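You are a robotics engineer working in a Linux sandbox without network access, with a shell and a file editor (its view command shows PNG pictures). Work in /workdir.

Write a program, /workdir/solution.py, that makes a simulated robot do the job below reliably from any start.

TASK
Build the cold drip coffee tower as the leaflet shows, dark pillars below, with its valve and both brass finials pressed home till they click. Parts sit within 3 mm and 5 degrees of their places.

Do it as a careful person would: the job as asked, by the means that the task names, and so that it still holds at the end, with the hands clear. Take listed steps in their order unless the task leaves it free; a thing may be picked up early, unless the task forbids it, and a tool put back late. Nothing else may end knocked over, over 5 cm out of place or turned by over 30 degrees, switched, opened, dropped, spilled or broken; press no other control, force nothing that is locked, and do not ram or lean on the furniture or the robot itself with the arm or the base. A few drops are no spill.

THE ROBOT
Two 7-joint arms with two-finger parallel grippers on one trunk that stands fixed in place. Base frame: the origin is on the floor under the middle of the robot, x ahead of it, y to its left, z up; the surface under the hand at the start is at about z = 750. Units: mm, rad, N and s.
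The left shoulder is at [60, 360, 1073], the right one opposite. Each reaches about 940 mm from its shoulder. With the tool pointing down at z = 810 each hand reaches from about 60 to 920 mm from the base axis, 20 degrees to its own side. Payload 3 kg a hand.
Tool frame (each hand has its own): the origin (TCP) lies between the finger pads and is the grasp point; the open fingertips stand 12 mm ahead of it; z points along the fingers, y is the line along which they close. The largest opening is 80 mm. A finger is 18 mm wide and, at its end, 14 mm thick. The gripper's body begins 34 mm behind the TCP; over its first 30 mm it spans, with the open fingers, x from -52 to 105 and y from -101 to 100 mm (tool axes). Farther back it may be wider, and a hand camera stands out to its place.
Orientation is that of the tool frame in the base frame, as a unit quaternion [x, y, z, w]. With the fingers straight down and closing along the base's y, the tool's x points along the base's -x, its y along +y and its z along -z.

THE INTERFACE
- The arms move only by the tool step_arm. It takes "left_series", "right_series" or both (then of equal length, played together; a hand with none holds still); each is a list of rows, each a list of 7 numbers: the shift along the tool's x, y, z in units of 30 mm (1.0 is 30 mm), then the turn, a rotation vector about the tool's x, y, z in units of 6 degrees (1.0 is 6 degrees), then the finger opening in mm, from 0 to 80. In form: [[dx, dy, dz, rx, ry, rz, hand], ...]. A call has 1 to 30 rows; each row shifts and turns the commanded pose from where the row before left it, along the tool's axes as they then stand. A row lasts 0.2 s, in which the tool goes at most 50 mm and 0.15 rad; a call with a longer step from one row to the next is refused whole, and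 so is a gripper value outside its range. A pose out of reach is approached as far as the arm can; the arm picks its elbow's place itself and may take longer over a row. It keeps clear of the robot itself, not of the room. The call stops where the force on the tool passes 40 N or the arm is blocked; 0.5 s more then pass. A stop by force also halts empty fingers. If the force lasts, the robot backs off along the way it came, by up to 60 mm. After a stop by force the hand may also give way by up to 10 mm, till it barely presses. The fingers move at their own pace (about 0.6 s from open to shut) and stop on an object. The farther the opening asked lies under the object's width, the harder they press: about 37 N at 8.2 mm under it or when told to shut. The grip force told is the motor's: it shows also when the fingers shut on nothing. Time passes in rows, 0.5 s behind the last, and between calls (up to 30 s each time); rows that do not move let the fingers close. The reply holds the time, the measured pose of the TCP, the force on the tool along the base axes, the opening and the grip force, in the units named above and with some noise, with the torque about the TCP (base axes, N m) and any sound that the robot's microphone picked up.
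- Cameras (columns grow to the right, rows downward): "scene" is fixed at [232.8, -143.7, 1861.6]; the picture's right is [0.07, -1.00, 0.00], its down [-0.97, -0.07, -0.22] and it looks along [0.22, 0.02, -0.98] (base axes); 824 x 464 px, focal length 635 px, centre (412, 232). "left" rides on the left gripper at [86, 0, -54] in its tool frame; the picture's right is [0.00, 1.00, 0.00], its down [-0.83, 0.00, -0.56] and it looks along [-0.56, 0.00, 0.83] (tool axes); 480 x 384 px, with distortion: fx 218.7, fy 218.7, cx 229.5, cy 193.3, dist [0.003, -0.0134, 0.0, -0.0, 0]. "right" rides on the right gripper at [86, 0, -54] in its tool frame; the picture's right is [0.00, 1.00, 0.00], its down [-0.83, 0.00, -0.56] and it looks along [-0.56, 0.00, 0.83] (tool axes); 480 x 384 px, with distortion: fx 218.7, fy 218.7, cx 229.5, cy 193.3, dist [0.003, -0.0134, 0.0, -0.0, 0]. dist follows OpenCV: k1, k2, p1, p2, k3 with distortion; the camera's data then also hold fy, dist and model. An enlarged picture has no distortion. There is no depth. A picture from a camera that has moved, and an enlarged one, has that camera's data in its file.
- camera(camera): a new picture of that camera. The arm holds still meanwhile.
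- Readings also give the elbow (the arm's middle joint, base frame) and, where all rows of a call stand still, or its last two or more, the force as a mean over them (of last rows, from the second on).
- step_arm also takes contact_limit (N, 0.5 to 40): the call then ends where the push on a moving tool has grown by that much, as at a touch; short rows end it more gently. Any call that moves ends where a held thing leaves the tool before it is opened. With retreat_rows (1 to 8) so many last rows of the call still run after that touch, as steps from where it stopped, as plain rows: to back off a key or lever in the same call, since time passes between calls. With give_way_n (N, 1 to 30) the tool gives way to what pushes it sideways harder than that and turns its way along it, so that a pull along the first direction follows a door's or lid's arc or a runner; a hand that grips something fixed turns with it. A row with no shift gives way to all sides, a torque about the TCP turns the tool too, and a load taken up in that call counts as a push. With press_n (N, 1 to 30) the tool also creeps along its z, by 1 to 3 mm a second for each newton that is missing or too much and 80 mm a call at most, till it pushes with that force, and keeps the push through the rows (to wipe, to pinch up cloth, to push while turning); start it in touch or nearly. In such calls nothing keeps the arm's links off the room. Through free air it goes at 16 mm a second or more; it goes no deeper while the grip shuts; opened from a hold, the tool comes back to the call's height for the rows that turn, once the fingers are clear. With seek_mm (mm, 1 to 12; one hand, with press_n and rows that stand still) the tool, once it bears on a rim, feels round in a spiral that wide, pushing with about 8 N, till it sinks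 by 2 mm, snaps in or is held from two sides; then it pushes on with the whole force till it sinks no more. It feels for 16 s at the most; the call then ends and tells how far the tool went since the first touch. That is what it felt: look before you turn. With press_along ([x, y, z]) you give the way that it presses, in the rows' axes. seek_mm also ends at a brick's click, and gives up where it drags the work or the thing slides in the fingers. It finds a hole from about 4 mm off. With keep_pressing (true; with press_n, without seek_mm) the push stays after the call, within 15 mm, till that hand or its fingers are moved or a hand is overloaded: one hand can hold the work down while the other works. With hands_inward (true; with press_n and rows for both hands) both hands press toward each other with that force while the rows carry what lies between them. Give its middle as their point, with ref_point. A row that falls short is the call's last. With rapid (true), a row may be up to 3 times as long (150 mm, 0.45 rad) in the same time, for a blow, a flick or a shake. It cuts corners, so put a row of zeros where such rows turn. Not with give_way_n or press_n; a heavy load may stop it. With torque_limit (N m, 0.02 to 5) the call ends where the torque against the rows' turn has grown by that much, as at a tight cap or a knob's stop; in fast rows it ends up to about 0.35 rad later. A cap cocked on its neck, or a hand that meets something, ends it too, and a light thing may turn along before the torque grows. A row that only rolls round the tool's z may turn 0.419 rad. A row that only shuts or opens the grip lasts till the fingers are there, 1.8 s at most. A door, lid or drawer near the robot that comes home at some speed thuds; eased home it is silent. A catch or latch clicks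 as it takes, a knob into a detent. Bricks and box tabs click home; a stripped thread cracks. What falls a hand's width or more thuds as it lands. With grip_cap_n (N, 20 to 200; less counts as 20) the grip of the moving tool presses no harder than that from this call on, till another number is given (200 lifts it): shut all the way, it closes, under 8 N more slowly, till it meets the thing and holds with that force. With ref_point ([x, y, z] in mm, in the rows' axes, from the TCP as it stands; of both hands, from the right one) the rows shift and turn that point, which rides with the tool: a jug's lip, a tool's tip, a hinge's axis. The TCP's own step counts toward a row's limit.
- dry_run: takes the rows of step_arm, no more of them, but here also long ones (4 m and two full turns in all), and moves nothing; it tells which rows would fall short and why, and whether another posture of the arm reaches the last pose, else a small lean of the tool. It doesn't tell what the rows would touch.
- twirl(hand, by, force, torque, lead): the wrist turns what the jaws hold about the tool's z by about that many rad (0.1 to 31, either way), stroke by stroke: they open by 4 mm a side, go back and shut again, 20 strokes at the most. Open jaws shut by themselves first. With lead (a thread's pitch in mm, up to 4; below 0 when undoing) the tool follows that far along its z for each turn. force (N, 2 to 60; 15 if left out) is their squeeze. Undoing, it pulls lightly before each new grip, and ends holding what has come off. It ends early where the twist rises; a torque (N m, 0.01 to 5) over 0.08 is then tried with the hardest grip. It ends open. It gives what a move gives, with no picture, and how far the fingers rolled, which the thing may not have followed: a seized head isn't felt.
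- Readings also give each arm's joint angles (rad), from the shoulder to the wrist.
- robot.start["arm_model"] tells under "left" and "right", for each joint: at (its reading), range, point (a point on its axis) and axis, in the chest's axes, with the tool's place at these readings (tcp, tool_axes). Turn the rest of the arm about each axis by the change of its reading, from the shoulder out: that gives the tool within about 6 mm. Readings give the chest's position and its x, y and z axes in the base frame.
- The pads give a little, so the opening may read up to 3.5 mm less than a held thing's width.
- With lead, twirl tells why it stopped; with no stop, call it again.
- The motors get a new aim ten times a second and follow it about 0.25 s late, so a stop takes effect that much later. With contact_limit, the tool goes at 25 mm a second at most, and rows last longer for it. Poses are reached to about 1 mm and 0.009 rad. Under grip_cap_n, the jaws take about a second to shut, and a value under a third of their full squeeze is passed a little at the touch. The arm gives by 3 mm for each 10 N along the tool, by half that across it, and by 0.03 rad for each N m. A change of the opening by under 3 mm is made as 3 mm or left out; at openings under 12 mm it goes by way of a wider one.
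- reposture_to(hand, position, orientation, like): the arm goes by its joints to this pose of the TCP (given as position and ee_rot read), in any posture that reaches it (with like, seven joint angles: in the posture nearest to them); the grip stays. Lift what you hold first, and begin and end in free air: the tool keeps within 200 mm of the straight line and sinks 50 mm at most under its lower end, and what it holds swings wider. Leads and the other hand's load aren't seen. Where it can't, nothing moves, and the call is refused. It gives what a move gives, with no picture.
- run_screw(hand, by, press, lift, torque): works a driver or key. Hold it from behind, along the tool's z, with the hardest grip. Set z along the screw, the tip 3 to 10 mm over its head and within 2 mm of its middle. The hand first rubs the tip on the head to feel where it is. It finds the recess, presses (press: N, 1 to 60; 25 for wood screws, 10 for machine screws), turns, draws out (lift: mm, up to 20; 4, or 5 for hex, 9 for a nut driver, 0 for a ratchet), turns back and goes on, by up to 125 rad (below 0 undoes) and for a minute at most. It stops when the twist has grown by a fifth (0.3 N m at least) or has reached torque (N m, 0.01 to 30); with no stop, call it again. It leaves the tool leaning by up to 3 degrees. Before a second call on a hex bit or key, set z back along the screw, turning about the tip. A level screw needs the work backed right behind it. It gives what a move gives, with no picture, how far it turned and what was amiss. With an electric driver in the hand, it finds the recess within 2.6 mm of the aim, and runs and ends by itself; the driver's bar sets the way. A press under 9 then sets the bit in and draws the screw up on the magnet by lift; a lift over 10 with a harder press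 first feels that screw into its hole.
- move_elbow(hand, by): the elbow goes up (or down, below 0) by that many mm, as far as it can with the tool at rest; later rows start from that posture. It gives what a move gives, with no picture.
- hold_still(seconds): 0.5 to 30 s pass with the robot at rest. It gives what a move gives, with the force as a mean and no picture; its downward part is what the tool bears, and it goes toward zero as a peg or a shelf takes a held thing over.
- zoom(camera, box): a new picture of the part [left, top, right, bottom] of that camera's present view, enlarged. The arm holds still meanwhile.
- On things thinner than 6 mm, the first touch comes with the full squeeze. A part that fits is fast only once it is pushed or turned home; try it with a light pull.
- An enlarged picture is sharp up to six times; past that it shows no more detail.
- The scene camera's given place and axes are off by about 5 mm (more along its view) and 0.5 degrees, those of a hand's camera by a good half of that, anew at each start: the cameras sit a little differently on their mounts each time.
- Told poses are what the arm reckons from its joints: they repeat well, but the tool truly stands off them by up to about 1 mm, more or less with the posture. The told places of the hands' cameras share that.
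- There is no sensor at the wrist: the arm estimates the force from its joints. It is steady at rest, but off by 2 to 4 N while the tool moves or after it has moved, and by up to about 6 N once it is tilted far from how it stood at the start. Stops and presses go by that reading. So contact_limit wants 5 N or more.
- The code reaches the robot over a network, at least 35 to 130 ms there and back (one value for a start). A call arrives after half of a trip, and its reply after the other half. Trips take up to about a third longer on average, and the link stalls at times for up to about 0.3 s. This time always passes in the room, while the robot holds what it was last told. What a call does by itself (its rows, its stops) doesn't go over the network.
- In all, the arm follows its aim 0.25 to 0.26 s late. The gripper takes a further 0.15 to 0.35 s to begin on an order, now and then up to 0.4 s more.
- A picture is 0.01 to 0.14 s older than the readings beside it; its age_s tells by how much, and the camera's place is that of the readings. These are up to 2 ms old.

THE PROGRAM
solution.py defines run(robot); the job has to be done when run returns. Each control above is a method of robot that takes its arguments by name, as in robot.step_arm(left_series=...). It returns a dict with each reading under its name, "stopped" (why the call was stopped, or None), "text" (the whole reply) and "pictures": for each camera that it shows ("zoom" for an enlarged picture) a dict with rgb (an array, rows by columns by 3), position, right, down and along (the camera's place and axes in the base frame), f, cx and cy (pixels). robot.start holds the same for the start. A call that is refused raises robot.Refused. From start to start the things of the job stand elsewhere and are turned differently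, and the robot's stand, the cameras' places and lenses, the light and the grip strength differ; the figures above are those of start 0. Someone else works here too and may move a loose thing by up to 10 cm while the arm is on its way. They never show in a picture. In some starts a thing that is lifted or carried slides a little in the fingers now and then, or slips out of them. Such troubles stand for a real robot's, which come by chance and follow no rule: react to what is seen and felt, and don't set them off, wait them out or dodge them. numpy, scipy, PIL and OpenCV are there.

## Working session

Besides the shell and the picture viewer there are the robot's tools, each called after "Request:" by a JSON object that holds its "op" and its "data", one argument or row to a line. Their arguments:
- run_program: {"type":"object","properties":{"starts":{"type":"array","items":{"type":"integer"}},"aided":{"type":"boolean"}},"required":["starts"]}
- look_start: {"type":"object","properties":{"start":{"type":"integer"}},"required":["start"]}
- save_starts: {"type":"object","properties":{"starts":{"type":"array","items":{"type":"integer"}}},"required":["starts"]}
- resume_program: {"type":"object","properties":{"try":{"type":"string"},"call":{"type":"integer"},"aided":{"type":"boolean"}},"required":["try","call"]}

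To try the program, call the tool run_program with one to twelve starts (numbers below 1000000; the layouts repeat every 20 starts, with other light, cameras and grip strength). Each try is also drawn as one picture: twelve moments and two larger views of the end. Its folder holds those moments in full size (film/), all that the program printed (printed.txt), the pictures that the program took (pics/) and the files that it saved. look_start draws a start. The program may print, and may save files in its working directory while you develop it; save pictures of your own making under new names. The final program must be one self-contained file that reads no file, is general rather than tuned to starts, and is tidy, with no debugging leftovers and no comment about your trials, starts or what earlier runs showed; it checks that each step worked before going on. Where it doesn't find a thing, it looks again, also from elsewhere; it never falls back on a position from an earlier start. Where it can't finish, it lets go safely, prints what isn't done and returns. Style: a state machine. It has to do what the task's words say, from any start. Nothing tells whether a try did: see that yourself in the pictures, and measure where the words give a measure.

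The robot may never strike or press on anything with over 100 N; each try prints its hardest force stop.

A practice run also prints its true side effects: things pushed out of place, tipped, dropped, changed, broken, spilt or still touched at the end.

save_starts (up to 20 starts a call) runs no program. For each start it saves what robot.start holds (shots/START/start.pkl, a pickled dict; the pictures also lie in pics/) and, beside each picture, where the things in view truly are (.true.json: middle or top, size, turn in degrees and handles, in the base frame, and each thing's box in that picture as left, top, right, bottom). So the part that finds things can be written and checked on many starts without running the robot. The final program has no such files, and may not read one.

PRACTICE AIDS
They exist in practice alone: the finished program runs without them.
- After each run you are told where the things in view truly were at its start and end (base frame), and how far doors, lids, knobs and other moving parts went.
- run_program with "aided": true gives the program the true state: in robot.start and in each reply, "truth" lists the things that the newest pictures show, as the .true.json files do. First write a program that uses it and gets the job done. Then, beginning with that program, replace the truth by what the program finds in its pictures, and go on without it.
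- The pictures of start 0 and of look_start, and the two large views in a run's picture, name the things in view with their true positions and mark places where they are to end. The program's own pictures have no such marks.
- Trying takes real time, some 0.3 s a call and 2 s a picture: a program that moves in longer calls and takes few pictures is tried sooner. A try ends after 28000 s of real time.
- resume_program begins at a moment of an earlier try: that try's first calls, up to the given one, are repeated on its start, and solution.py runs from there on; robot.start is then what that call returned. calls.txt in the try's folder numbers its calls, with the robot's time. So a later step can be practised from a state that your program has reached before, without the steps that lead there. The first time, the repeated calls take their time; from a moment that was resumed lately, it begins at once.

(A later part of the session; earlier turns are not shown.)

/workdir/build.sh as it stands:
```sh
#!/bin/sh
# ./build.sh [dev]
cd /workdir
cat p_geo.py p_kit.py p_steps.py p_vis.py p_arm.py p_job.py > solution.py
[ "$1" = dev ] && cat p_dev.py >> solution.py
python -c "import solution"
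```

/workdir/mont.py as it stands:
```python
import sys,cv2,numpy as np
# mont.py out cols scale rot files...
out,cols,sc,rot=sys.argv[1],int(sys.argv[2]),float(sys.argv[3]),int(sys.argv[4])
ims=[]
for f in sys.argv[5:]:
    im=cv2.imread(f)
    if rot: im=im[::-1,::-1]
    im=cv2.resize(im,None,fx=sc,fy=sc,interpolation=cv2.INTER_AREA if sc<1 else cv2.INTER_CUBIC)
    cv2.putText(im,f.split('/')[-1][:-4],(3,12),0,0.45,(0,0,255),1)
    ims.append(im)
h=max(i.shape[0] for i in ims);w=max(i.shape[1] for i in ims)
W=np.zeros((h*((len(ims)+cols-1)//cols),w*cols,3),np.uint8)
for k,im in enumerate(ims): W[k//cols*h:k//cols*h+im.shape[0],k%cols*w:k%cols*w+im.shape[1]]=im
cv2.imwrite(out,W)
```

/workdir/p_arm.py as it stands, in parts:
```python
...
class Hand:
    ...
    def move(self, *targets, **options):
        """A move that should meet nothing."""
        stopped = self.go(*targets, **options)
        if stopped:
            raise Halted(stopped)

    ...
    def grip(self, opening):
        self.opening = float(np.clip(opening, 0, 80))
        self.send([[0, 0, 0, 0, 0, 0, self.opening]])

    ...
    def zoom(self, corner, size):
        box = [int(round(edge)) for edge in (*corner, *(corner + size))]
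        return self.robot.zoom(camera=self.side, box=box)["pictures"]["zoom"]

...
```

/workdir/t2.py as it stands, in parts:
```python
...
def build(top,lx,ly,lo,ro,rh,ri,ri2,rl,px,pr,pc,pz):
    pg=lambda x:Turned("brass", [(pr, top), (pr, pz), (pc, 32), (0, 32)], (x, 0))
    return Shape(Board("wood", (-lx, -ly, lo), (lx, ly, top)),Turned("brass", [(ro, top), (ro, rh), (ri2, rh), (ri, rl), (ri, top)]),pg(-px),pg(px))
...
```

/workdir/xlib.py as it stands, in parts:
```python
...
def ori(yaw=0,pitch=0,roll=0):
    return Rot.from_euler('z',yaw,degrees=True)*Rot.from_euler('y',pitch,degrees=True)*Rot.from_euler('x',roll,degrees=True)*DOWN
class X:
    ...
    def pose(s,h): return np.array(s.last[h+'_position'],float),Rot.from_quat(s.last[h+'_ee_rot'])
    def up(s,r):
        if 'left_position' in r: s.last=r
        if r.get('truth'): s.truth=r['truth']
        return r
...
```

Request:
{"op": "run_program", "data": {
  "starts": [15,12,2],
  "aided": true
}}

```text
start 15: the program crashed; ended at 83 s after 51 calls; force stops 0; side effects: dt carafe is still touched; picture: runs/013_start15/film.png
truly, at the start (base frame, mm): drip tower foot middle [500.0, 55.0, 766.0], turned -90.0 degrees; tower deck middle [445.0, 439.0, 766.0], turned -88.0 degrees; tower deck middle [361.0, 437.0, 766.0], turned -88.0 degrees; long dark pillar middle [453.0, 324.0, 812.0], turned -88.0 degrees; long dark pillar middle [455.0, 260.0, 812.0], turned -88.0 degrees; short pale pillar middle [387.0, 322.0, 802.0], turned -88.0 degrees; short pale pillar middle [389.0, 258.0, 802.0], turned -88.0 degrees; white drip spreader middle [315.0, 259.0, 762.0], turned -88.0 degrees; glass carafe middle [435.0, -125.0, 786.0], turned -90.0 degrees; black drip catcher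 middle [331.0, -126.0, 762.0], turned -90.0 degrees; glass brew cylinder middle [435.0, -225.0, 782.0], turned -90.0 degrees; steel coffee filter middle [331.0, -226.0, 778.0], turned -90.0 degrees; glass water tank middle [436.0, -329.0, 785.0], turned -90.0 degrees; wooden tank cover middle [332.0, -330.0, 765.0], turned -90.0 degrees; brass finial middle [294.0, 485.0, 767.0], turned -88.0 degrees; brass finial middle [296.0, 423.0, 767.0], turned -88.0 degrees
truly, at the end (base frame, mm): drip tower foot middle [500.0, 55.0, 766.0], turned -90.0 degrees; tower deck middle [445.0, 439.0, 766.0], turned -88.0 degrees; tower deck middle [361.0, 437.0, 766.0], turned -88.0 degrees; long dark pillar middle [453.0, 324.0, 812.0], turned -88.0 degrees; long dark pillar middle [455.0, 260.0, 812.0], turned -88.0 degrees; short pale pillar middle [387.0, 322.0, 802.0], turned -88.0 degrees; short pale pillar middle [389.0, 258.0, 802.0], turned -88.0 degrees; white drip spreader middle [315.0, 259.0, 762.0], turned -88.0 degrees; glass carafe middle [337.0, -122.0, 802.0], turned -135.0 degrees; black drip catcher middle [331.0, -125.0, 762.0], turned -90.0 degrees; glass brew cylinder middle [435.0, -225.0, 782.0], turned -90.0 degrees; steel coffee filter middle [331.0, -226.0, 778.0], turned -90.0 degrees; glass water tank middle [436.0, -329.0, 785.0], turned -90.0 degrees; brass finial middle [294.0, 485.0, 767.0], turned -88.0 degrees; brass finial middle [296.0, 423.0, 767.0], turned -88.0 degrees; brass drip valve middle [313.0, 323.0, 797.0], turned -88.0 degrees
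Traceback (most recent call last):
  File "solution.py", line 1022, in run
    return Job(c).run()
           ~~~~~~~~~~^^
  File "solution.py", line 747, in run
    state = getattr(self, state.name.lower())()
  File "solution.py", line 869, in grasp
    hand.move(shifted(tool, UP * 25), pace=8, contact_limit=10)
    ~~~~~~~~~^^^^^^^^^^^^^^^^^^^^^^^^^^^^^^^^^^^^^^^^^^^^^^^^^^
  File "solution.py", line 660, in move
    raise Halted(stopped)
<run_path>.Halted: stopped in row 5 (right hand): the force on the tool changed by as much as was asked; the commanded pose now lies on the row's line, as far along as the tool got

start 12: the program crashed; ended at 176 s after 112 calls; force stops 0; side effects: none; picture: runs/013_start12/film.png
truly, at the start (base frame, mm): drip tower foot middle [711.0, -49.0, 766.0], turned -104.0 degrees; tower deck middle [644.0, 325.0, 766.0], turned -87.0 degrees; tower deck middle [560.0, 320.0, 766.0], turned -87.0 degrees; long dark pillar middle [654.0, 209.0, 812.0], turned -87.0 degrees; long dark pillar middle [658.0, 145.0, 812.0], turned -87.0 degrees; short pale pillar middle [588.0, 205.0, 802.0], turned -87.0 degrees; short pale pillar middle [592.0, 142.0, 802.0], turned -87.0 degrees; white drip spreader middle [518.0, 141.0, 762.0], turned -87.0 degrees; glass carafe middle [635.0, -235.0, 786.0], turned -91.0 degrees; black drip catcher middle [531.0, -233.0, 762.0], turned -91.0 degrees; glass brew cylinder middle [634.0, -335.0, 782.0], turned -91.0 degrees; steel coffee filter middle [530.0, -333.0, 778.0], turned -91.0 degrees; glass water tank middle [632.0, -439.0, 785.0], turned -91.0 degrees; wooden tank cover middle [528.0, -437.0, 765.0], turned -91.0 degrees; brass finial middle [491.0, 366.0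, 767.0], turned -87.0 degrees; brass finial middle [495.0, 304.0, 767.0], turned -87.0 degrees
truly, at the end (base frame, mm): drip tower foot middle [711.0, -49.0, 766.0], turned -104.0 degrees; tower deck middle [645.0, 323.0, 766.0], turned -88.0 degrees; tower deck middle [560.0, 320.0, 766.0], turned -87.0 degrees; long dark pillar middle [726.0, 11.0, 824.0], turned -87.0 degrees; long dark pillar middle [696.0, -110.0, 824.0], turned -57.0 degrees; short pale pillar middle [588.0, 205.0, 802.0], turned -87.0 degrees; short pale pillar middle [592.0, 142.0, 802.0], turned -87.0 degrees; white drip spreader middle [518.0, 141.0, 762.0], turned -87.0 degrees; glass carafe middle [711.0, -49.0, 798.0], turned -91.0 degrees; black drip catcher middle [711.0, -48.0, 831.0], turned -121.0 degrees; glass brew cylinder middle [634.0, -335.0, 782.0], turned -91.0 degrees; steel coffee filter middle [530.0, -333.0, 778.0], turned -91.0 degrees; glass water tank middle [632.0, -439.0, 785.0], turned -91.0 degrees; wooden tank cover middle [528.0, -437.0, 765.0], turned -91.0 degrees; brass finial middle [491.0, 366.0, 767.0], turned -87.0 degrees; brass finial middle [495.0, 304.0, 767.0], turned -87.0 degrees
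Traceback (most recent call last):
  File "solution.py", line 1022, in run
    return Job(c).run()
           ~~~~~~~~~~^^
  File "solution.py", line 747, in run
    state = getattr(self, state.name.lower())()
  File "solution.py", line 888, in carry
    hand.travel(hover, self.top() + 10 + step.kind.hold)
    ~~~~~~~~~~~^^^^^^^^^^^^^^^^^^^^^^^^^^^^^^^^^^^^^^^^^
  File "solution.py", line 667, in travel
    self.move(*corners, target, pace=35)
    ~~~~~~~~~^^^^^^^^^^^^^^^^^^^^^^^^^^^
  File "solution.py", line 660, in move
    raise Halted(stopped)
<run_path>.Halted: stopped in row 1 (left hand): the held thing left the tool; the commanded pose is now the measured one

start 2: the program ran to its end; ended at 513 s after 370 calls; force stops 0; side effects: none; picture: runs/013_start2/film.png
truly, at the start (base frame, mm): drip tower foot middle [649.0, -49.0, 766.0], turned 2.0 degrees; tower deck middle [599.0, 406.0, 766.0], turned -89.0 degrees; tower deck middle [515.0, 404.0, 766.0], turned -89.0 degrees; long dark pillar middle [606.0, 290.0, 812.0], turned -89.0 degrees; long dark pillar middle [607.0, 226.0, 812.0], turned -89.0 degrees; short pale pillar middle [540.0, 288.0, 802.0], turned -89.0 degrees; short pale pillar middle [541.0, 224.0, 802.0], turned -89.0 degrees; white drip spreader middle [467.0, 227.0, 762.0], turned -89.0 degrees; glass carafe middle [590.0, -199.0, 786.0], turned -88.0 degrees; black drip catcher middle [486.0, -202.0, 762.0], turned -88.0 degrees; glass brew cylinder middle [593.0, -299.0, 782.0], turned -88.0 degrees; steel coffee filter middle [489.0, -302.0, 778.0], turned -88.0 degrees; glass water tank middle [595.0, -403.0, 785.0], turned -88.0 degrees; wooden tank cover middle [491.0, -406.0, 765.0], turned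 -88.0 degrees; brass finial middle [448.0, 452.0, 767.0], turned -89.0 degrees; brass finial middle [449.0, 390.0, 767.0], turned -89.0 degrees
truly, at the end (base frame, mm): drip tower foot middle [649.0, -49.0, 766.0], turned 2.0 degrees; tower deck middle [649.0, -50.0, 863.0], turned -178.0 degrees; tower deck middle [492.0, 39.0, 763.0], turned -53.0 degrees; long dark pillar middle [587.0, -51.0, 824.0], turned -88.0 degrees; long dark pillar middle [711.0, -47.0, 824.0], turned -59.0 degrees; short pale pillar middle [496.0, -112.0, 760.0], turned -100.0 degrees; short pale pillar middle [638.0, 34.0, 777.0], turned 112.0 degrees; white drip spreader middle [605.0, -25.0, 774.0], turned 33.0 degrees; glass carafe middle [649.0, -50.0, 798.0], turned -88.0 degrees; black drip catcher middle [650.0, -49.0, 831.0], turned -55.0 degrees; glass brew cylinder middle [657.0, -56.0, 886.0], turned -110.0 degrees; steel coffee filter middle [144.0, 150.0, 66.0], turned -108.0 degrees; glass water tank middle [713.0, 45.0, 781.0], turned -76.0 degrees; wooden tank cover middle [554.0, -136.0, 772.0], turned 91.0 degrees; brass finial middle [512.0, -72.0, 760.0], turned 3.0 degrees; brass finial middle [661.0, 73.0, 762.0], turned 120.0 degrees
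```

```bash
cd /workdir; echo "== 15"; cat runs/013_start15/log.txt | cut -c1-170; echo "== 12"; tail -22 runs/013_start12/log.txt | cut -c1-200; echo "== 2"; sed -n '/deck left/,$p' runs/013_start2/log.txt | head -50 | cut -c1-170
```

```text
== 15
[14] right 6 0.93 [499.79  55.29 750.  ] [3.14 2.96 2.19] [-0.06 -0.17  0.46]
[27] left 6 0.94 [499.92  54.59 751.12] [ 3.13 -0.12  3.8 ] [-0.47  0.11 -0.19]
[28] carafe right -0.00 0.00 0.00
[30] hover 0.98 [-0.26  0.15 -0.27]
[33] low 0.93 [-0.05 -0.03 -0.2 ] err [-0.18 -0.06  0.87]
[34] width 57.60 58 [-0.9 -2.9  0.8]
[37] held 0.91 [ 0.37 -0.39  0.55] [-0.93  0.02 -0.  ] 57.60
[38] board 0.87 [-0.17  0.67 -1.39] -0.42
[39]  miss [-0.01  0.7  -0.37] [-0.35 -0.2  -0.08] [ 0.  -2.2 -0.9]
[40]  miss [ 0.27 -0.41  0.33] [ 0.11 -0.09  0.04] [ 0.9 -0.7 -0.1]
[41]  miss [ 0.47 -0.41 -0.07] [ 0.11 -0.09  0.04] [-0.6 -0.5  0.6]
[42]  at 3 [-0.17 -0.59  3.47] [ 0.1 -0.9  0.3] 
[43]  at 3 [-0.17 -0.59  3.07] [-0.1 -1.3  0.4] 
[44]  at -3 [ 0.23 -0.09  0.27] [ 0.1 -1.5  1.7] STOP
[48] check 0.31 [-1.44 -0.47  0.61] 1.58
[48] drip catcher right -45.00 0.00 -0.00
[50] hover 0.90 [-0.08  0.04 -0.36]
== 12
[78]  at 13 [-0.14 -0.14 13.  ] [-0.6  0.7  1.2] 
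[79]  at 3 [-0.14 -0.34  3.7 ] [-1.2  1.3  2.1] 
[80]  at -3 [ 0.36 -0.64  0.7 ] [-2.   1.7  7.2] 
[84] check 0.96 [-0.32 -0.72  0.52] 0.24
[84] dark pillar left -0.00 0.00 0.00
[86] hover 0.97 [ 0.43 -0.03  0.14]
[89] low 0.95 [ 0.54 -0.16  0.14] err [-1.21  1.25 -0.02]
[90] width 20.00 22 [0.  1.7 1.2]
[93] held 0.94 [-0.31  0.84 -1.08] [ 0.95  0.16 -0.  ] 20.00
[94] board 0.90 [-0.35 -0.72  0.63] -0.08
[95]  miss [0.22 0.41 0.16] [-0.14  0.26  0.08] [-1.6  0.7  1.4]
[96]  miss [0.32 0.71 0.26] [-0.14  0.26  0.08] [-0.7  0.3  1.5]
[97]  miss [ 0.42 -0.29 -0.14] [-0.14  0.26  0.08] [-1.   0.8  1.5]
[98]  at 13 [ 0.36  0.19 13.85] [-0.1  1.2  2.2] 
[99]  at 3 [-0.12  0.07  3.14] [0.1 1.5 1.9] 
[100]  at -3 [ 0.68 -0.03 -0.06] [-1.9  2.5  5.2] 
[104] check 0.97 [ 0.48  0.16 -0.2 ] 0.15
[104] deck left 3.00 0.00 -13.50
[106] hover 0.98 [-0.43 -0.8   0.64]
[109] low 0.84 [0.3  0.06 0.22] err [-0.87  0.54 -0.56]
[110] width 53.60 56.30 [0.8 1.  1.9]
[112]    TEXT stopped in row 1 (left hand): the held thing left the tool; the commanded pose is now the measured one
== 2
[110] deck left 1.00 0.00 -87.83
[112] hover 0.97 [ 0.93 -0.2   0.22]
[115] low 0.85 [ 0.58 -0.47  0.18] err [-0.96 -0.23 -1.33]
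[116] width 53.60 56.30 [-0.3  0.   3.3]
[119] held 0.81 [ 0.87  0.9  -0.26] [ 0.03 -0.09  0.24] 53.60
[120] board 0.82 [0.11 0.18 0.68] -0.07
[121] guide 0.97 [ 0.14 -0.6   0.02] [ 0.62 -0.42  0.02]
[122] guide 0.97 [-0.33 -0.52 -0.  ] [-0.36 -0.74 -0.  ]
[123]  miss [-0.49 -0.51  0.94] [-0.23  0.18 -0.07] [-1.  -0.2  0.9]
[124]  miss [ 0.51  0.09 -0.06] [-0.23  0.18 -0.07] [-0.1  1.  -0.2]
[125]  miss [-0.49 -0.31  0.54] [-0.23  0.18 -0.07] [0.3 0.5 0. ]
[126]  at 20 [ 0.47 -0.54 23.59] [-0.2  0.3  6.7] 
[127]  at 3 [ 0.56 -0.09 23.42] [-0.2 -0.7  0.9] STOP
[131] check 0.20 [-1.97  0.69  0.85] 0.90
[131] brew cylinder right 0.00 0.00 -0.00
[134] hover 0.90 [-0.23 -0.15  0.56]
[137] low 0.94 [ 0.18 -0.67  0.02] err [ 0.18 -1.88  1.26]
[138] width 42.40 42 [ 0.9 -0.3  1.4]
[141] held 0.90 [ 0.21 -0.47 -0.1 ] [ 0.19  0.01 -0.  ] 42.40
[142] board 0.26 [-3.63  5.47 -0.08] -0.51
[143]  miss [-1.09 -1.38 -7.95] [-0.17  0.01  0.24] [ 0.5 -0.5 13.1]
[144]  miss [1.72 0.96 8.26] [ 0.29 -0.11  0.01] [1.5 0.  7.3]
[145]  miss [1.1  0.45 5.86] [0.17 0.12 0.01] [0.4 0.4 3. ]
[146]  at 10 [ 0.2   0.16 12.65] [-0.2  0.4 -1.4] 
[147]  at 3 [ 1.    0.26 10.95] [-0.1  0.3  0.7] STOP
[151] check 0.21 [ 0.42  0.12 -0.27] 0.35
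[151] coffee filter right 0.00 0.00 -0.00
[153] hover 0.90 [ 0.73 -0.3  -0.02]
[156] low 0.86 [-0.16 -0.37  0.22] err [ 0.26 -0.37 -0.37]
[157] width 41.10 42 [ 1.6 -1.8  0.4]
[160] held 0.85 [ 0.15 -0.28 -0.04] [0.09 0.08 0.  ] 40.60
[161] board 0.38 [-5.58  3.46 -0.68] -0.55
[162] guide 0.26 [ 0.04 -0.11 -0.  ] [ 0.46  0.01 -0.  ]
[163]  miss [-0.04 -0.02 -0.3 ] [ 0.25 -0.2  -0.24] [ 0.3 -0.2  0.2]
[164]  miss [-0.34 -0.12 -0.2 ] [ 0.25 -0.08 -0.24] [0.4 0.1 0.8]
[165]  miss [-0.34 -0.02  0.2 ] [ 0.25 -0.08 -0.24] [0.7 0.3 1. ]
[166]  at 36 [ 0.44 -0.18 36.3 ] [0.3 0.3 0.4] 
[167]  at 3 [ 0.44 -0.08 33.9 ] [ 1.4 -0.3  0.4] STOP
[168]    TEXT heard: thud
[169]    TEXT heard: thud
[170]    TEXT heard: thud
[171] check 0.26 [-0.61 -0.52  0.25] 0.79
[171] drip spreader left 45.00 0.00 -0.00
[174] hover 0.79 [ 1.48 -0.11  0.13]
[177] low 0.79 [0.47 0.65 0.33] err [-1.34  0.31 -0.21]
[178] width 39.80 42 [ 0.  -1.   1.5]
[181] held 0.77 [ 0.21  0.2  -0.28] [ 0.07 -0.13  0.  ] 39.80
[182] board 0.40 [-5.81  0.42  0.6 ] 0.27
[183] guide 0.20 [-0.21  0.01 -0.  ] [-0.4  -0.53 -0.  ]
[184]  miss [ 1.    0.57 -0.95] [0.06 0.06 0.  ] [0.1 0.1 1.9]
```

```bash
cd /workdir && python mont.py v/a.png 3 1 1 runs/013_start15/o037.jpg runs/013_start15/o048.jpg runs/013_start15/o050.jpg runs/013_start2/o119.jpg runs/013_start2/o120.jpg runs/013_start2/o131.jpg; sed -n 42,52p runs/013_start15/calls.txt; sed -n 108,112p runs/013_start12/calls.txt
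```

```text
42 71.1 s step_arm
43 71.8 s step_arm
44 73.9 s step_arm
45 74.9 s step_arm
46 76.2 s step_arm
47 77.2 s step_arm
48 77.3 s zoom
49 80.5 s step_arm
50 80.5 s zoom
51 83.0 s step_arm
108 171.9 s step_arm
109 172.0 s zoom
110 173.8 s step_arm
111 175.3 s step_arm
112 176.0 s step_arm
```

View /workdir/v/a.png

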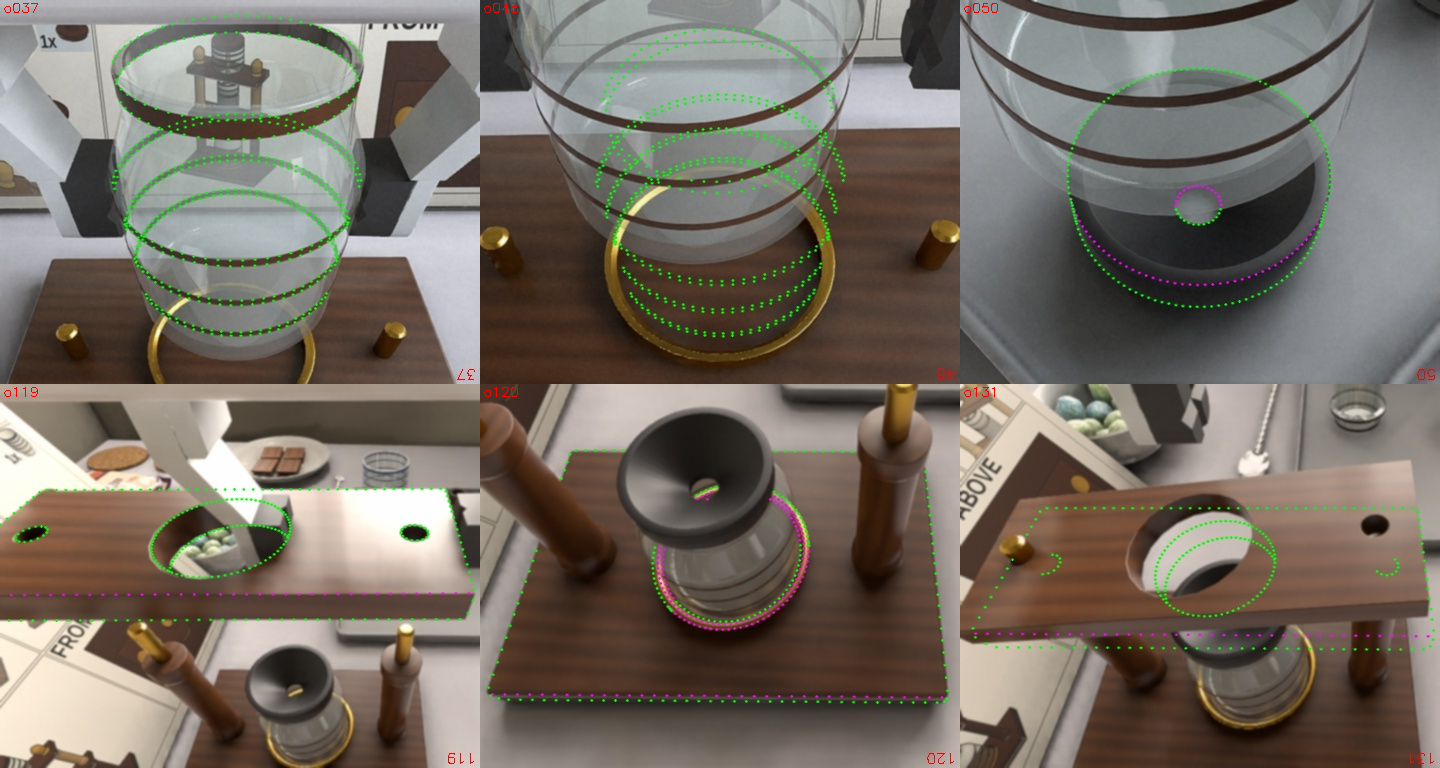

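```bash
cd /workdir
cp xlib.py solution.py && cat >> solution.py <<'EOF'
def run(robot):
    x=X(robot); h='right'
    def st(tag,r): print(tag,r[h+'_position'],r[h+'_width'],r[h+'_grasp_force'],r[h+'_force'],r['left_ft_torque' if h=='left' else 'right_ft_torque'],[(t['name'][-6:],t['centre'],t['tilt']) for t in r.get('truth',[]) if 'cara' in t['name'] or 'foot' in t['name']])
    st('start',robot.start)
    x.zoom(h,[90,170,370,384],'a0')
    st('open',x.grip(h,70)); x.zoom(h,[90,170,370,384],'a1')
    st('wait',robot.hold_still(seconds=1)); x.zoom(h,[90,170,370,384],'a2')
    p,R=x.pose(h)
    st('up',x.move(h,p+[0,0,5],n=2)); x.zoom(h,[90,170,370,384],'a3')
    st('open',x.grip(h,80)); x.zoom(h,[90,170,370,384],'a4')
    st('up',x.move(h,p+[0,0,20],n=4)); x.zoom(h,[90,170,370,384],'a5')
EOF
```

```text
(no output)
```

Request:
{"op": "resume_program", "data": {
  "try": "runs/013_start15",
  "call": 44,
  "aided": true
}}

```text
start 15: the program ran to its end; ended at 81 s after 11 calls; force stops 0; side effects: dt carafe is still touched; picture: runs/014_start15/film.png
truly, at the start (base frame, mm): drip tower foot middle [500.0, 55.0, 766.0], turned -90.0 degrees; tower deck middle [445.0, 439.0, 766.0], turned -88.0 degrees; tower deck middle [361.0, 437.0, 766.0], turned -88.0 degrees; long dark pillar middle [453.0, 324.0, 812.0], turned -88.0 degrees; long dark pillar middle [455.0, 260.0, 812.0], turned -88.0 degrees; short pale pillar middle [387.0, 322.0, 802.0], turned -88.0 degrees; short pale pillar middle [389.0, 258.0, 802.0], turned -88.0 degrees; white drip spreader middle [315.0, 259.0, 762.0], turned -88.0 degrees; glass carafe middle [435.0, -125.0, 786.0], turned -90.0 degrees; black drip catcher middle [331.0, -126.0, 762.0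], turned -90.0 degrees; glass brew cylinder middle [435.0, -225.0, 782.0], turned -90.0 degrees; steel coffee filter middle [331.0, -226.0, 778.0], turned -90.0 degrees; glass water tank middle [436.0, -329.0, 785.0], turned -90.0 degrees; wooden tank cover middle [332.0, -330.0, 765.0], turned -90.0 degrees; brass finial middle [294.0, 485.0, 767.0], turned -88.0 degrees; brass finial middle [296.0, 423.0, 767.0], turned -88.0 degrees
truly, at the end (base frame, mm): drip tower foot middle [500.0, 55.0, 766.0], turned -90.0 degrees; tower deck middle [445.0, 439.0, 766.0], turned -88.0 degrees; tower deck middle [361.0, 437.0, 766.0], turned -88.0 degrees; long dark pillar middle [453.0, 324.0, 812.0], turned -88.0 degrees; long dark pillar middle [455.0, 260.0, 812.0], turned -88.0 degrees; short pale pillar middle [387.0, 322.0, 802.0], turned -88.0 degrees; short pale pillar middle [389.0, 258.0, 802.0], turned -88.0 degrees; white drip spreader middle [315.0, 259.0, 762.0], turned -88.0 degrees; glass carafe middle [500.0, 64.0, 817.0], turned -90.0 degrees; black drip catcher middle [331.0, -126.0, 762.0], turned -90.0 degrees; brass finial middle [294.0, 485.0, 767.0], turned -88.0 degrees; brass finial middle [296.0, 423.0, 767.0], turned -88.0 degrees; brass drip valve middle [313.0, 323.0, 797.0], turned -88.0 degrees; tower leaflet middle [705.0, 55.0, 883.0], turned -90.0 degrees; green ice cream ball middle [631.0, -188.0, 779.0], turned -50.0 degrees; green ice cream ball middle [650.0, -195.0, 767.0], turned 70.0 degrees
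start [499.3, 54.6, 804.1] 57.6 37.7 [0.1, -1.5, 1.7] [0.25, 0.12, 0.05] [('r foot', [500.0, 55.0, 766.0], 0), ('carafe', [500.0, 55.0, 798.0], 0)]
open [499.2, 53.5, 803.5] 69.3 0.0 [0.1, -2.9, 0.9] [0.08, 0.21, 0.08] [('r foot', [500.0, 55.0, 766.0], 0), ('carafe', [500.0, 59.0, 801.0], 6)]
wait [499.2, 54.0, 803.6] 69.3 0.1 [-0.5, -2.9, 0.5] [0.1, 0.15, 0.08] [('r foot', [500.0, 55.0, 766.0], 0), ('carafe', [500.0, 59.0, 801.0], 7)]
up [499.0, 54.8, 809.9] 69.6 0.1 [-1.0, -2.6, -0.4] [0.3, -0.04, 0.03] [('r foot', [500.0, 55.0, 766.0], 0), ('carafe', [500.0, 60.0, 805.0], 1)]
open [499.0, 54.7, 809.7] 79.5 0.0 [-1.6, -2.9, 0.1] [0.34, -0.14, 0.08] [('r foot', [500.0, 55.0, 766.0], 0), ('carafe', [500.0, 65.0, 805.0], 2)]
up [499.0, 53.4, 822.9] 79.5 0.1 [0.2, -1.6, -3.3] [0.24, 0.03, 0.07] [('r foot', [500.0, 55.0, 766.0], 0), ('carafe', [500.0, 64.0, 817.0], 1)]
```

```bash
cd /workdir && cp xlib.py solution.py && cat >> solution.py <<'EOF'
def run(robot):
    x=X(robot); h='right'
    def c(r): return [(t['centre'],t['tilt']) for t in r.get('truth',[]) if 'cara' in t['name']][0]
    p,R=x.pose(h); p0=np.array(c(robot.start)[0])
    for cap,w in ((20,48),(200,56),(200,54),(28,48),(200,48)):
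      for yaw in (0,3,7,11,15,-4,0):
        x.move(h,p,ori(yaw),w=76,n=3)
        r=x.grip(h,w,grip_cap_n=cap); a=(r[h+'_width'],r[h+'_grasp_force'])
        x.move(h,p+[0,0,10],n=3); r=x.move(h,p,n=5); b=(r[h+'_width'],r[h+'_grasp_force'],c(r)[1])
        r=x.grip(h,76); q=np.array(c(r)[0])
        print(cap,w,yaw,a,b,q-p0)
        if np.abs(q-p0).max()>3: return
        p=p+(q-p0)*[1,1,0]; p0=q
EOF
```

```text
(no output)
```

Request:
{"op": "resume_program", "data": {
  "try": "runs/013_start15",
  "call": 32,
  "aided": true
}}

```text
start 15: the program ran to its end; ended at 81 s after 15 calls; force stops 0; side effects: dt carafe is still touched; picture: runs/015_start15/film.png
truly, at the start (base frame, mm): drip tower foot middle [500.0, 55.0, 766.0], turned -90.0 degrees; tower deck middle [445.0, 439.0, 766.0], turned -88.0 degrees; tower deck middle [361.0, 437.0, 766.0], turned -88.0 degrees; long dark pillar middle [453.0, 324.0, 812.0], turned -88.0 degrees; long dark pillar middle [455.0, 260.0, 812.0], turned -88.0 degrees; short pale pillar middle [387.0, 322.0, 802.0], turned -88.0 degrees; short pale pillar middle [389.0, 258.0, 802.0], turned -88.0 degrees; white drip spreader middle [315.0, 259.0, 762.0], turned -88.0 degrees; glass carafe middle [435.0, -125.0, 786.0], turned -90.0 degrees; black drip catcher middle [331.0, -126.0, 762.0], turned -90.0 degrees; glass brew cylinder middle [435.0, -225.0, 782.0], turned -90.0 degrees; steel coffee filter middle [331.0, -226.0, 778.0], turned -90.0 degrees; glass water tank middle [436.0, -329.0, 785.0], turned -90.0 degrees; wooden tank cover middle [332.0, -330.0, 765.0], turned -90.0 degrees; brass finial middle [294.0, 485.0, 767.0], turned -88.0 degrees; brass finial middle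 [296.0, 423.0, 767.0], turned -88.0 degrees
truly, at the end (base frame, mm): drip tower foot middle [500.0, 55.0, 766.0], turned -90.0 degrees; tower deck middle [445.0, 439.0, 766.0], turned -88.0 degrees; tower deck middle [361.0, 437.0, 766.0], turned -88.0 degrees; long dark pillar middle [453.0, 324.0, 812.0], turned -88.0 degrees; long dark pillar middle [455.0, 260.0, 812.0], turned -88.0 degrees; short pale pillar middle [387.0, 322.0, 802.0], turned -88.0 degrees; short pale pillar middle [389.0, 258.0, 802.0], turned -88.0 degrees; white drip spreader middle [315.0, 259.0, 762.0], turned -88.0 degrees; glass carafe middle [433.0, -116.0, 786.0], turned -90.0 degrees; black drip catcher middle [331.0, -126.0, 762.0], turned -90.0 degrees; glass brew cylinder middle [435.0, -225.0, 782.0], turned -90.0 degrees; steel coffee filter middle [331.0, -226.0, 778.0], turned -90.0 degrees; brass finial middle [294.0, 485.0, 767.0], turned -88.0 degrees; brass finial middle [296.0, 423.0, 767.0], turned -88.0 degrees; brass drip valve middle [313.0, 323.0, 797.0], turned -88.0 degrees; right tower tray middle [383.0, -226.0, 756.0], turned -90.0 degrees
20 48 0 (57.9, 19.9) (57.9, 18.9, 0) [0. 0. 0.]
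20 48 3 (57.9, 19.6) (57.9, 19.4, 0) [-1.  0.  0.]
20 48 7 (57.3, 19.5) (57.3, 19.1, 0) [-1.  9.  0.]
```

```bash
cd /workdir && cp xlib.py solution.py && cat >> solution.py <<'EOF'
def run(robot):
    x=X(robot); h='right'
    def c(r=None):
        t=[t for t in x.truth if 'cara' in t['name']][0]; return np.array(t['centre']),t['tilt'],t['yaw']
    def hold(): x.up(robot.hold_still(seconds=.5))
    def stuck():
        x.grip(h,68); a=c()[0]; x.grip(h,80); b=c()[0]; return np.abs(a-b).max()>2.5
    def free(R):
        for name in ('down','down_twist','reclose_twist','lean'):
            x.grip(h,68); p,R=x.pose(h)
            if name=='down':
                r=x.move(h,p-[0,0,12],n=8); f=r[h+'_force']; x.grip(h,80); x.move(h,p,n=3)
            if name=='down_twist':
                r=x.move(h,p-[0,0,6],Rot.from_euler('z',.3)*R,n=5); f=r[h+'_force']; x.move(h,p-[0,0,12],Rot.from_euler('z',-.3)*R,n=8); x.grip(h,80); x.move(h,p,R,n=5)
            if name=='reclose_twist':
                x.grip(h,48); r=x.move(h,p-[0,0,5],n=5); f=r[h+'_force']; x.move(h,p-[0,0,5],Rot.from_euler('z',.3)*R,n=5); x.grip(h,68); x.move(h,p,R,n=4)
            if name=='lean':
                r=x.move(h,p-[0,0,4],R*Rot.from_euler('y',.3),n=5); f=r[h+'_force']; x.grip(h,80); x.move(h,p,R,n=4)
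            s=stuck(); print('   free',name,f,'still' if s else 'FREE',c())
            if not s: return True
    for tag,z,lean,dx in (('plain',38,0,0),('lean10',38,10,0),('off5',38,0,5),('low',30,0,0)):
      for yaw in (7,0,2,4,6,8,10,12,14,16,18,20):
        q=c()[0]; R=ori(yaw,lean); p=np.array([q[0]-.4,q[1],754+z])+ori(yaw).apply([dx,0,0])
        x.move(h,p,R,w=80,n=3)
        r=x.grip(h,48); a=(r[h+'_width'],r[h+'_grasp_force'])
        s=stuck()
        print(tag,yaw,c()[2],a,'STUCK' if s else '',flush=True)
        if s and not free(R): return
EOF
```

```text
(no output)
```

Request:
{"op": "resume_program", "data": {
  "try": "runs/013_start15",
  "call": 32,
  "aided": true
}}

```text
start 15: the program ran to its end; ended at 281 s after 192 calls; force stops 0; side effects: none; picture: runs/016_start15/film.png
truly, at the start (base frame, mm): drip tower foot middle [500.0, 55.0, 766.0], turned -90.0 degrees; tower deck middle [445.0, 439.0, 766.0], turned -88.0 degrees; tower deck middle [361.0, 437.0, 766.0], turned -88.0 degrees; long dark pillar middle [453.0, 324.0, 812.0], turned -88.0 degrees; long dark pillar middle [455.0, 260.0, 812.0], turned -88.0 degrees; short pale pillar middle [387.0, 322.0, 802.0], turned -88.0 degrees; short pale pillar middle [389.0, 258.0, 802.0], turned -88.0 degrees; white drip spreader middle [315.0, 259.0, 762.0], turned -88.0 degrees; glass carafe middle [435.0, -125.0, 786.0], turned -90.0 degrees; black drip catcher middle [331.0, -126.0, 762.0], turned -90.0 degrees; glass brew cylinder middle [435.0, -225.0, 782.0], turned -90.0 degrees; steel coffee filter middle [331.0, -226.0, 778.0], turned -90.0 degrees; glass water tank middle [436.0, -329.0, 785.0], turned -90.0 degrees; wooden tank cover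 middle [332.0, -330.0, 765.0], turned -90.0 degrees; brass finial middle [294.0, 485.0, 767.0], turned -88.0 degrees; brass finial middle [296.0, 423.0, 767.0], turned -88.0 degrees
truly, at the end (base frame, mm): drip tower foot middle [500.0, 55.0, 766.0], turned -90.0 degrees; tower deck middle [445.0, 439.0, 766.0], turned -88.0 degrees; tower deck middle [361.0, 437.0, 766.0], turned -88.0 degrees; long dark pillar middle [453.0, 324.0, 812.0], turned -88.0 degrees; long dark pillar middle [455.0, 260.0, 812.0], turned -88.0 degrees; short pale pillar middle [387.0, 322.0, 802.0], turned -88.0 degrees; short pale pillar middle [389.0, 258.0, 802.0], turned -88.0 degrees; white drip spreader middle [315.0, 259.0, 762.0], turned -88.0 degrees; glass carafe middle [434.0, -126.0, 786.0], turned -93.0 degrees; black drip catcher middle [331.0, -126.0, 762.0], turned -90.0 degrees; glass brew cylinder middle [436.0, -225.0, 782.0], turned -90.0 degrees; steel coffee filter middle [332.0, -226.0, 778.0], turned -90.0 degrees; brass finial middle [294.0, 485.0, 767.0], turned -88.0 degrees; brass finial middle [296.0, 423.0, 767.0], turned -88.0 degrees; brass drip valve middle [313.0, 323.0, 797.0], turned -88.0 degrees; right tower tray middle [384.0, -226.0, 756.0], turned -90.0 degrees
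plain 7 -90.0 (57.6, 37.6) 
plain 0 -90.0 (57.9, 39.2) 
plain 2 -90.0 (57.9, 39.1) 
plain 4 -90.0 (57.9, 38.4) 
plain 6 -90.0 (57.6, 38.9) 
plain 8 -91.0 (57.3, 37.1) 
plain 10 -91.0 (56.7, 34.6) 
plain 12 -91.0 (56.7, 34.5) 
plain 14 -91.0 (56.1, 33.3) 
plain 16 -91.0 (56.4, 32.4) 
plain 18 -91.0 (56.7, 34.9) 
plain 20 -91.0 (57.0, 35.0) 
lean10 7 -91.0 (57.3, 37.4) 
lean10 0 -91.0 (57.9, 39.2) 
lean10 2 -91.0 (57.6, 37.9) 
lean10 4 -92.0 (57.6, 38.8) 
lean10 6 -92.0 (57.3, 36.8) 
lean10 8 -92.0 (57.0, 35.4) 
lean10 10 -92.0 (56.7, 33.3) 
lean10 12 -92.0 (56.1, 33.4) 
lean10 14 -92.0 (56.1, 31.4) 
lean10 16 -92.0 (56.4, 33.4) 
lean10 18 -92.0 (56.7, 36.5) 
lean10 20 -92.0 (57.3, 36.2) 
off5 7 -92.0 (57.0, 35.4) 
off5 0 -92.0 (57.9, 38.7) 
off5 2 -92.0 (57.6, 38.7) 
off5 4 -92.0 (57.6, 38.1) 
off5 6 -92.0 (57.0, 35.1) 
off5 8 -92.0 (56.7, 33.6) 
off5 10 -93.0 (56.4, 34.1) 
off5 12 -93.0 (56.1, 31.7) 
off5 14 -92.0 (56.1, 31.6) 
off5 16 -92.0 (56.7, 33.0) 
off5 18 -92.0 (56.7, 35.8) 
off5 20 -92.0 (57.3, 36.5) 
low 7 -93.0 (57.3, 35.5) 
low 0 -93.0 (57.9, 38.4) 
low 2 -93.0 (57.6, 39.0) 
low 4 -94.0 (57.6, 38.1) 
low 6 -94.0 (57.0, 35.1) 
low 8 -94.0 (56.7, 34.0) 
low 10 -94.0 (56.1, 32.9) 
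low 12 -94.0 (56.1, 32.3) 
low 14 -94.0 (56.4, 32.5) 
low 16 -93.0 (56.7, 34.6) 
low 18 -93.0 (57.3, 36.6) 
low 20 -93.0 (57.6, 36.9)
```

```bash
cd /workdir && python - <<'EOF'
s=open('solution.py').read()
s=s[:s.index("    for tag,z,lean,dx")]+'''    for tag,z,lean,dx in (('plain',38,0,0),('plain',38,0,0),('lean10',38,10,0)):
      for yaw in (7,0,2,4,6,8,10,12,14,16,22,26):
        q=c()[0]; R=ori(yaw,lean); p=np.array([q[0]-.4,q[1],754+z])+ori(yaw).apply([dx,0,0])
        x.move(h,p,R,w=80,n=3)
        r=x.grip(h,48,grip_cap_n=200 if tag!='plain' or yaw%4 else 20); a=[r[h+'_width']]
        r=x.move(h,p+[0,0,15],n=3); a.append(r[h+'_width'])
        r=x.move(h,p-[0,0,3],n=8); a+=[r[h+'_width'],r[h+'_force'][2]]
        r=x.move(h,p,n=2)
        s=stuck()
        print(tag,yaw,c()[2],a,'STUCK' if s else '',flush=True)
        if s and not free(R): return
'''
open('solution.py','w').write(s)
EOF
```

```text
(no output)
```

Request:
{"op": "resume_program", "data": {
  "try": "runs/013_start15",
  "call": 32,
  "aided": true
}}

```text
start 15: the program ran to its end; ended at 165 s after 76 calls; force stops 2, the hardest at 43 N; side effects: dt carafe is still touched; picture: runs/017_start15/film.png
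truly, at the start (base frame, mm): drip tower foot middle [500.0, 55.0, 766.0], turned -90.0 degrees; tower deck middle [445.0, 439.0, 766.0], turned -88.0 degrees; tower deck middle [361.0, 437.0, 766.0], turned -88.0 degrees; long dark pillar middle [453.0, 324.0, 812.0], turned -88.0 degrees; long dark pillar middle [455.0, 260.0, 812.0], turned -88.0 degrees; short pale pillar middle [387.0, 322.0, 802.0], turned -88.0 degrees; short pale pillar middle [389.0, 258.0, 802.0], turned -88.0 degrees; white drip spreader middle [315.0, 259.0, 762.0], turned -88.0 degrees; glass carafe middle [435.0, -125.0, 786.0], turned -90.0 degrees; black drip catcher middle [331.0, -126.0, 762.0], turned -90.0 degrees; glass brew cylinder middle [435.0, -225.0, 782.0], turned -90.0 degrees; steel coffee filter middle [331.0, -226.0, 778.0], turned -90.0 degrees; glass water tank middle [436.0, -329.0, 785.0], turned -90.0 degrees; wooden tank cover middle [332.0, -330.0, 765.0], turned -90.0 degrees; brass finial middle [294.0, 485.0, 767.0], turned -88.0 degrees; brass finial middle [296.0, 423.0, 767.0], turned -88.0 degrees
truly, at the end (base frame, mm): drip tower foot middle [500.0, 55.0, 766.0], turned -90.0 degrees; tower deck middle [445.0, 439.0, 766.0], turned -88.0 degrees; tower deck middle [361.0, 437.0, 766.0], turned -88.0 degrees; long dark pillar middle [453.0, 324.0, 812.0], turned -88.0 degrees; long dark pillar middle [455.0, 260.0, 812.0], turned -88.0 degrees; short pale pillar middle [387.0, 322.0, 802.0], turned -88.0 degrees; short pale pillar middle [389.0, 258.0, 802.0], turned -88.0 degrees; white drip spreader middle [315.0, 259.0, 762.0], turned -88.0 degrees; glass carafe middle [439.0, -109.0, 786.0], turned -91.0 degrees; black drip catcher middle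 [331.0, -126.0, 762.0], turned -90.0 degrees; glass brew cylinder middle [436.0, -226.0, 782.0], turned -90.0 degrees; steel coffee filter middle [332.0, -226.0, 778.0], turned -90.0 degrees; brass finial middle [294.0, 485.0, 767.0], turned -88.0 degrees; brass finial middle [296.0, 423.0, 767.0], turned -88.0 degrees; brass drip valve middle [313.0, 323.0, 797.0], turned -88.0 degrees; right tower tray middle [384.0, -226.0, 756.0], turned -90.0 degrees
plain 7 -90.0 [57.6, 57.6, 57.6, 12.7] 
plain 0 -90.0 [57.9, 57.9, 57.9, 1.3] 
plain 2 -90.0 [57.9, 57.9, 57.9, 7.5] 
plain 4 -90.0 [57.9, 57.9, 57.9, 2.6] 
plain 6 -90.0 [57.6, 57.6, 57.6, 5.4] 
plain 8 -90.0 [57.3, 57.3, 57.3, 1.6] 
plain 10 -90.0 [57.0, 57.0, 57.0, 9.6] STUCK
   free down [-5.8, -2.1, 35.8] still (array([ 439., -110.,  786.]), 1, -90.0)
STOP stopped in row 5 (right hand): the force on the tool passed its limit at 41 N (the readings are from after the stop); the commanded pose is now the measured one
   free down_twist [-0.1, -1.6, 2.2] still (array([ 443., -109.,  786.]), 1, -91.0)
STOP stopped in row 4 (right hand): the force on the tool passed its limit at 43 N (the readings are from after the stop); the commanded pose is now the measured one
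   free reclose_twist [-3.1, -0.2, 36.9] still (array([ 442., -109.,  786.]), 0, -92.0)
   free lean [1.7, -2.0, 17.9] still (array([ 439., -109.,  786.]), 0, -91.0)
```

```bash
cd /workdir && cp xlib.py solution.py && cat >> solution.py <<'EOF'
def run(robot):
    x=X(robot); h='right'
    def c(r=None):
        t=[t for t in x.truth if 'cara' in t['name']][0]; return t['centre'],t['tilt'],t['yaw']
    p,R=x.pose(h); print(p,c(),robot.start[h+'_width'],robot.start[h+'_grasp_force'])
    x.w[h]=48
    if p[2]>800: x.move(h,[p[0],p[1],793.5],n=8); print(c())
    for w in (62,68,80):
        r=x.grip(h,w); print(r[h+'_position'],r[h+'_width'],r[h+'_grasp_force'],c())
    x.zoom(h,[270,230,370,310],'a0'); x.zoom(h,[90,230,190,310],'a1')
EOF
```

```text
(no output)
```

Request:
{"op": "resume_program", "data": {
  "try": "runs/013_start15",
  "call": 34,
  "aided": true
}}

```text
start 15: the program ran to its end; ended at 66 s after 5 calls; force stops 0; side effects: dt carafe is still touched; picture: runs/018_start15/film.png
truly, at the start (base frame, mm): drip tower foot middle [500.0, 55.0, 766.0], turned -90.0 degrees; tower deck middle [445.0, 439.0, 766.0], turned -88.0 degrees; tower deck middle [361.0, 437.0, 766.0], turned -88.0 degrees; long dark pillar middle [453.0, 324.0, 812.0], turned -88.0 degrees; long dark pillar middle [455.0, 260.0, 812.0], turned -88.0 degrees; short pale pillar middle [387.0, 322.0, 802.0], turned -88.0 degrees; short pale pillar middle [389.0, 258.0, 802.0], turned -88.0 degrees; white drip spreader middle [315.0, 259.0, 762.0], turned -88.0 degrees; glass carafe middle [435.0, -125.0, 786.0], turned -90.0 degrees; black drip catcher middle [331.0, -126.0, 762.0], turned -90.0 degrees; glass brew cylinder middle [435.0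, -225.0, 782.0], turned -90.0 degrees; steel coffee filter middle [331.0, -226.0, 778.0], turned -90.0 degrees; glass water tank middle [436.0, -329.0, 785.0], turned -90.0 degrees; wooden tank cover middle [332.0, -330.0, 765.0], turned -90.0 degrees; brass finial middle [294.0, 485.0, 767.0], turned -88.0 degrees; brass finial middle [296.0, 423.0, 767.0], turned -88.0 degrees
truly, at the end (base frame, mm): drip tower foot middle [500.0, 55.0, 766.0], turned -90.0 degrees; tower deck middle [445.0, 439.0, 766.0], turned -88.0 degrees; tower deck middle [361.0, 437.0, 766.0], turned -88.0 degrees; long dark pillar middle [453.0, 324.0, 812.0], turned -88.0 degrees; long dark pillar middle [455.0, 260.0, 812.0], turned -88.0 degrees; short pale pillar middle [387.0, 322.0, 802.0], turned -88.0 degrees; short pale pillar middle [389.0, 258.0, 802.0], turned -88.0 degrees; white drip spreader middle [315.0, 259.0, 762.0], turned -88.0 degrees; glass carafe middle [435.0, -114.0, 787.0], turned -90.0 degrees; black drip catcher middle [331.0, -126.0, 762.0], turned -90.0 degrees; glass brew cylinder middle [435.0, -225.0, 782.0], turned -90.0 degrees; steel coffee filter middle [331.0, -226.0, 778.0], turned -90.0 degrees; brass finial middle [294.0, 485.0, 767.0], turned -88.0 degrees; brass finial middle [296.0, 423.0, 767.0], turned -88.0 degrees; brass drip valve middle [313.0, 323.0, 797.0], turned -88.0 degrees; right tower tray middle [383.0, -226.0, 756.0], turned -90.0 degrees
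[ 434.  -125.2  792.7] ([435.0, -125.0, 786.0], 1, -90.0) 57.6 37.2
[434.0, -125.2, 792.6] 61.8 0.4 ([435.0, -123.0, 787.0], 1, -90.0)
[434.0, -125.2, 792.6] 67.8 0.1 ([435.0, -120.0, 787.0], 2, -90.0)
[434.0, -125.2, 792.6] 79.8 0.1 ([435.0, -114.0, 787.0], 1, -90.0)
```

```bash
cd /workdir && python mont.py v/a.png 3 1 1 runs/018_start15/a0.png runs/018_start15/a1.png runs/004_start12/s_carafe.png
```

```text
(no output)
```

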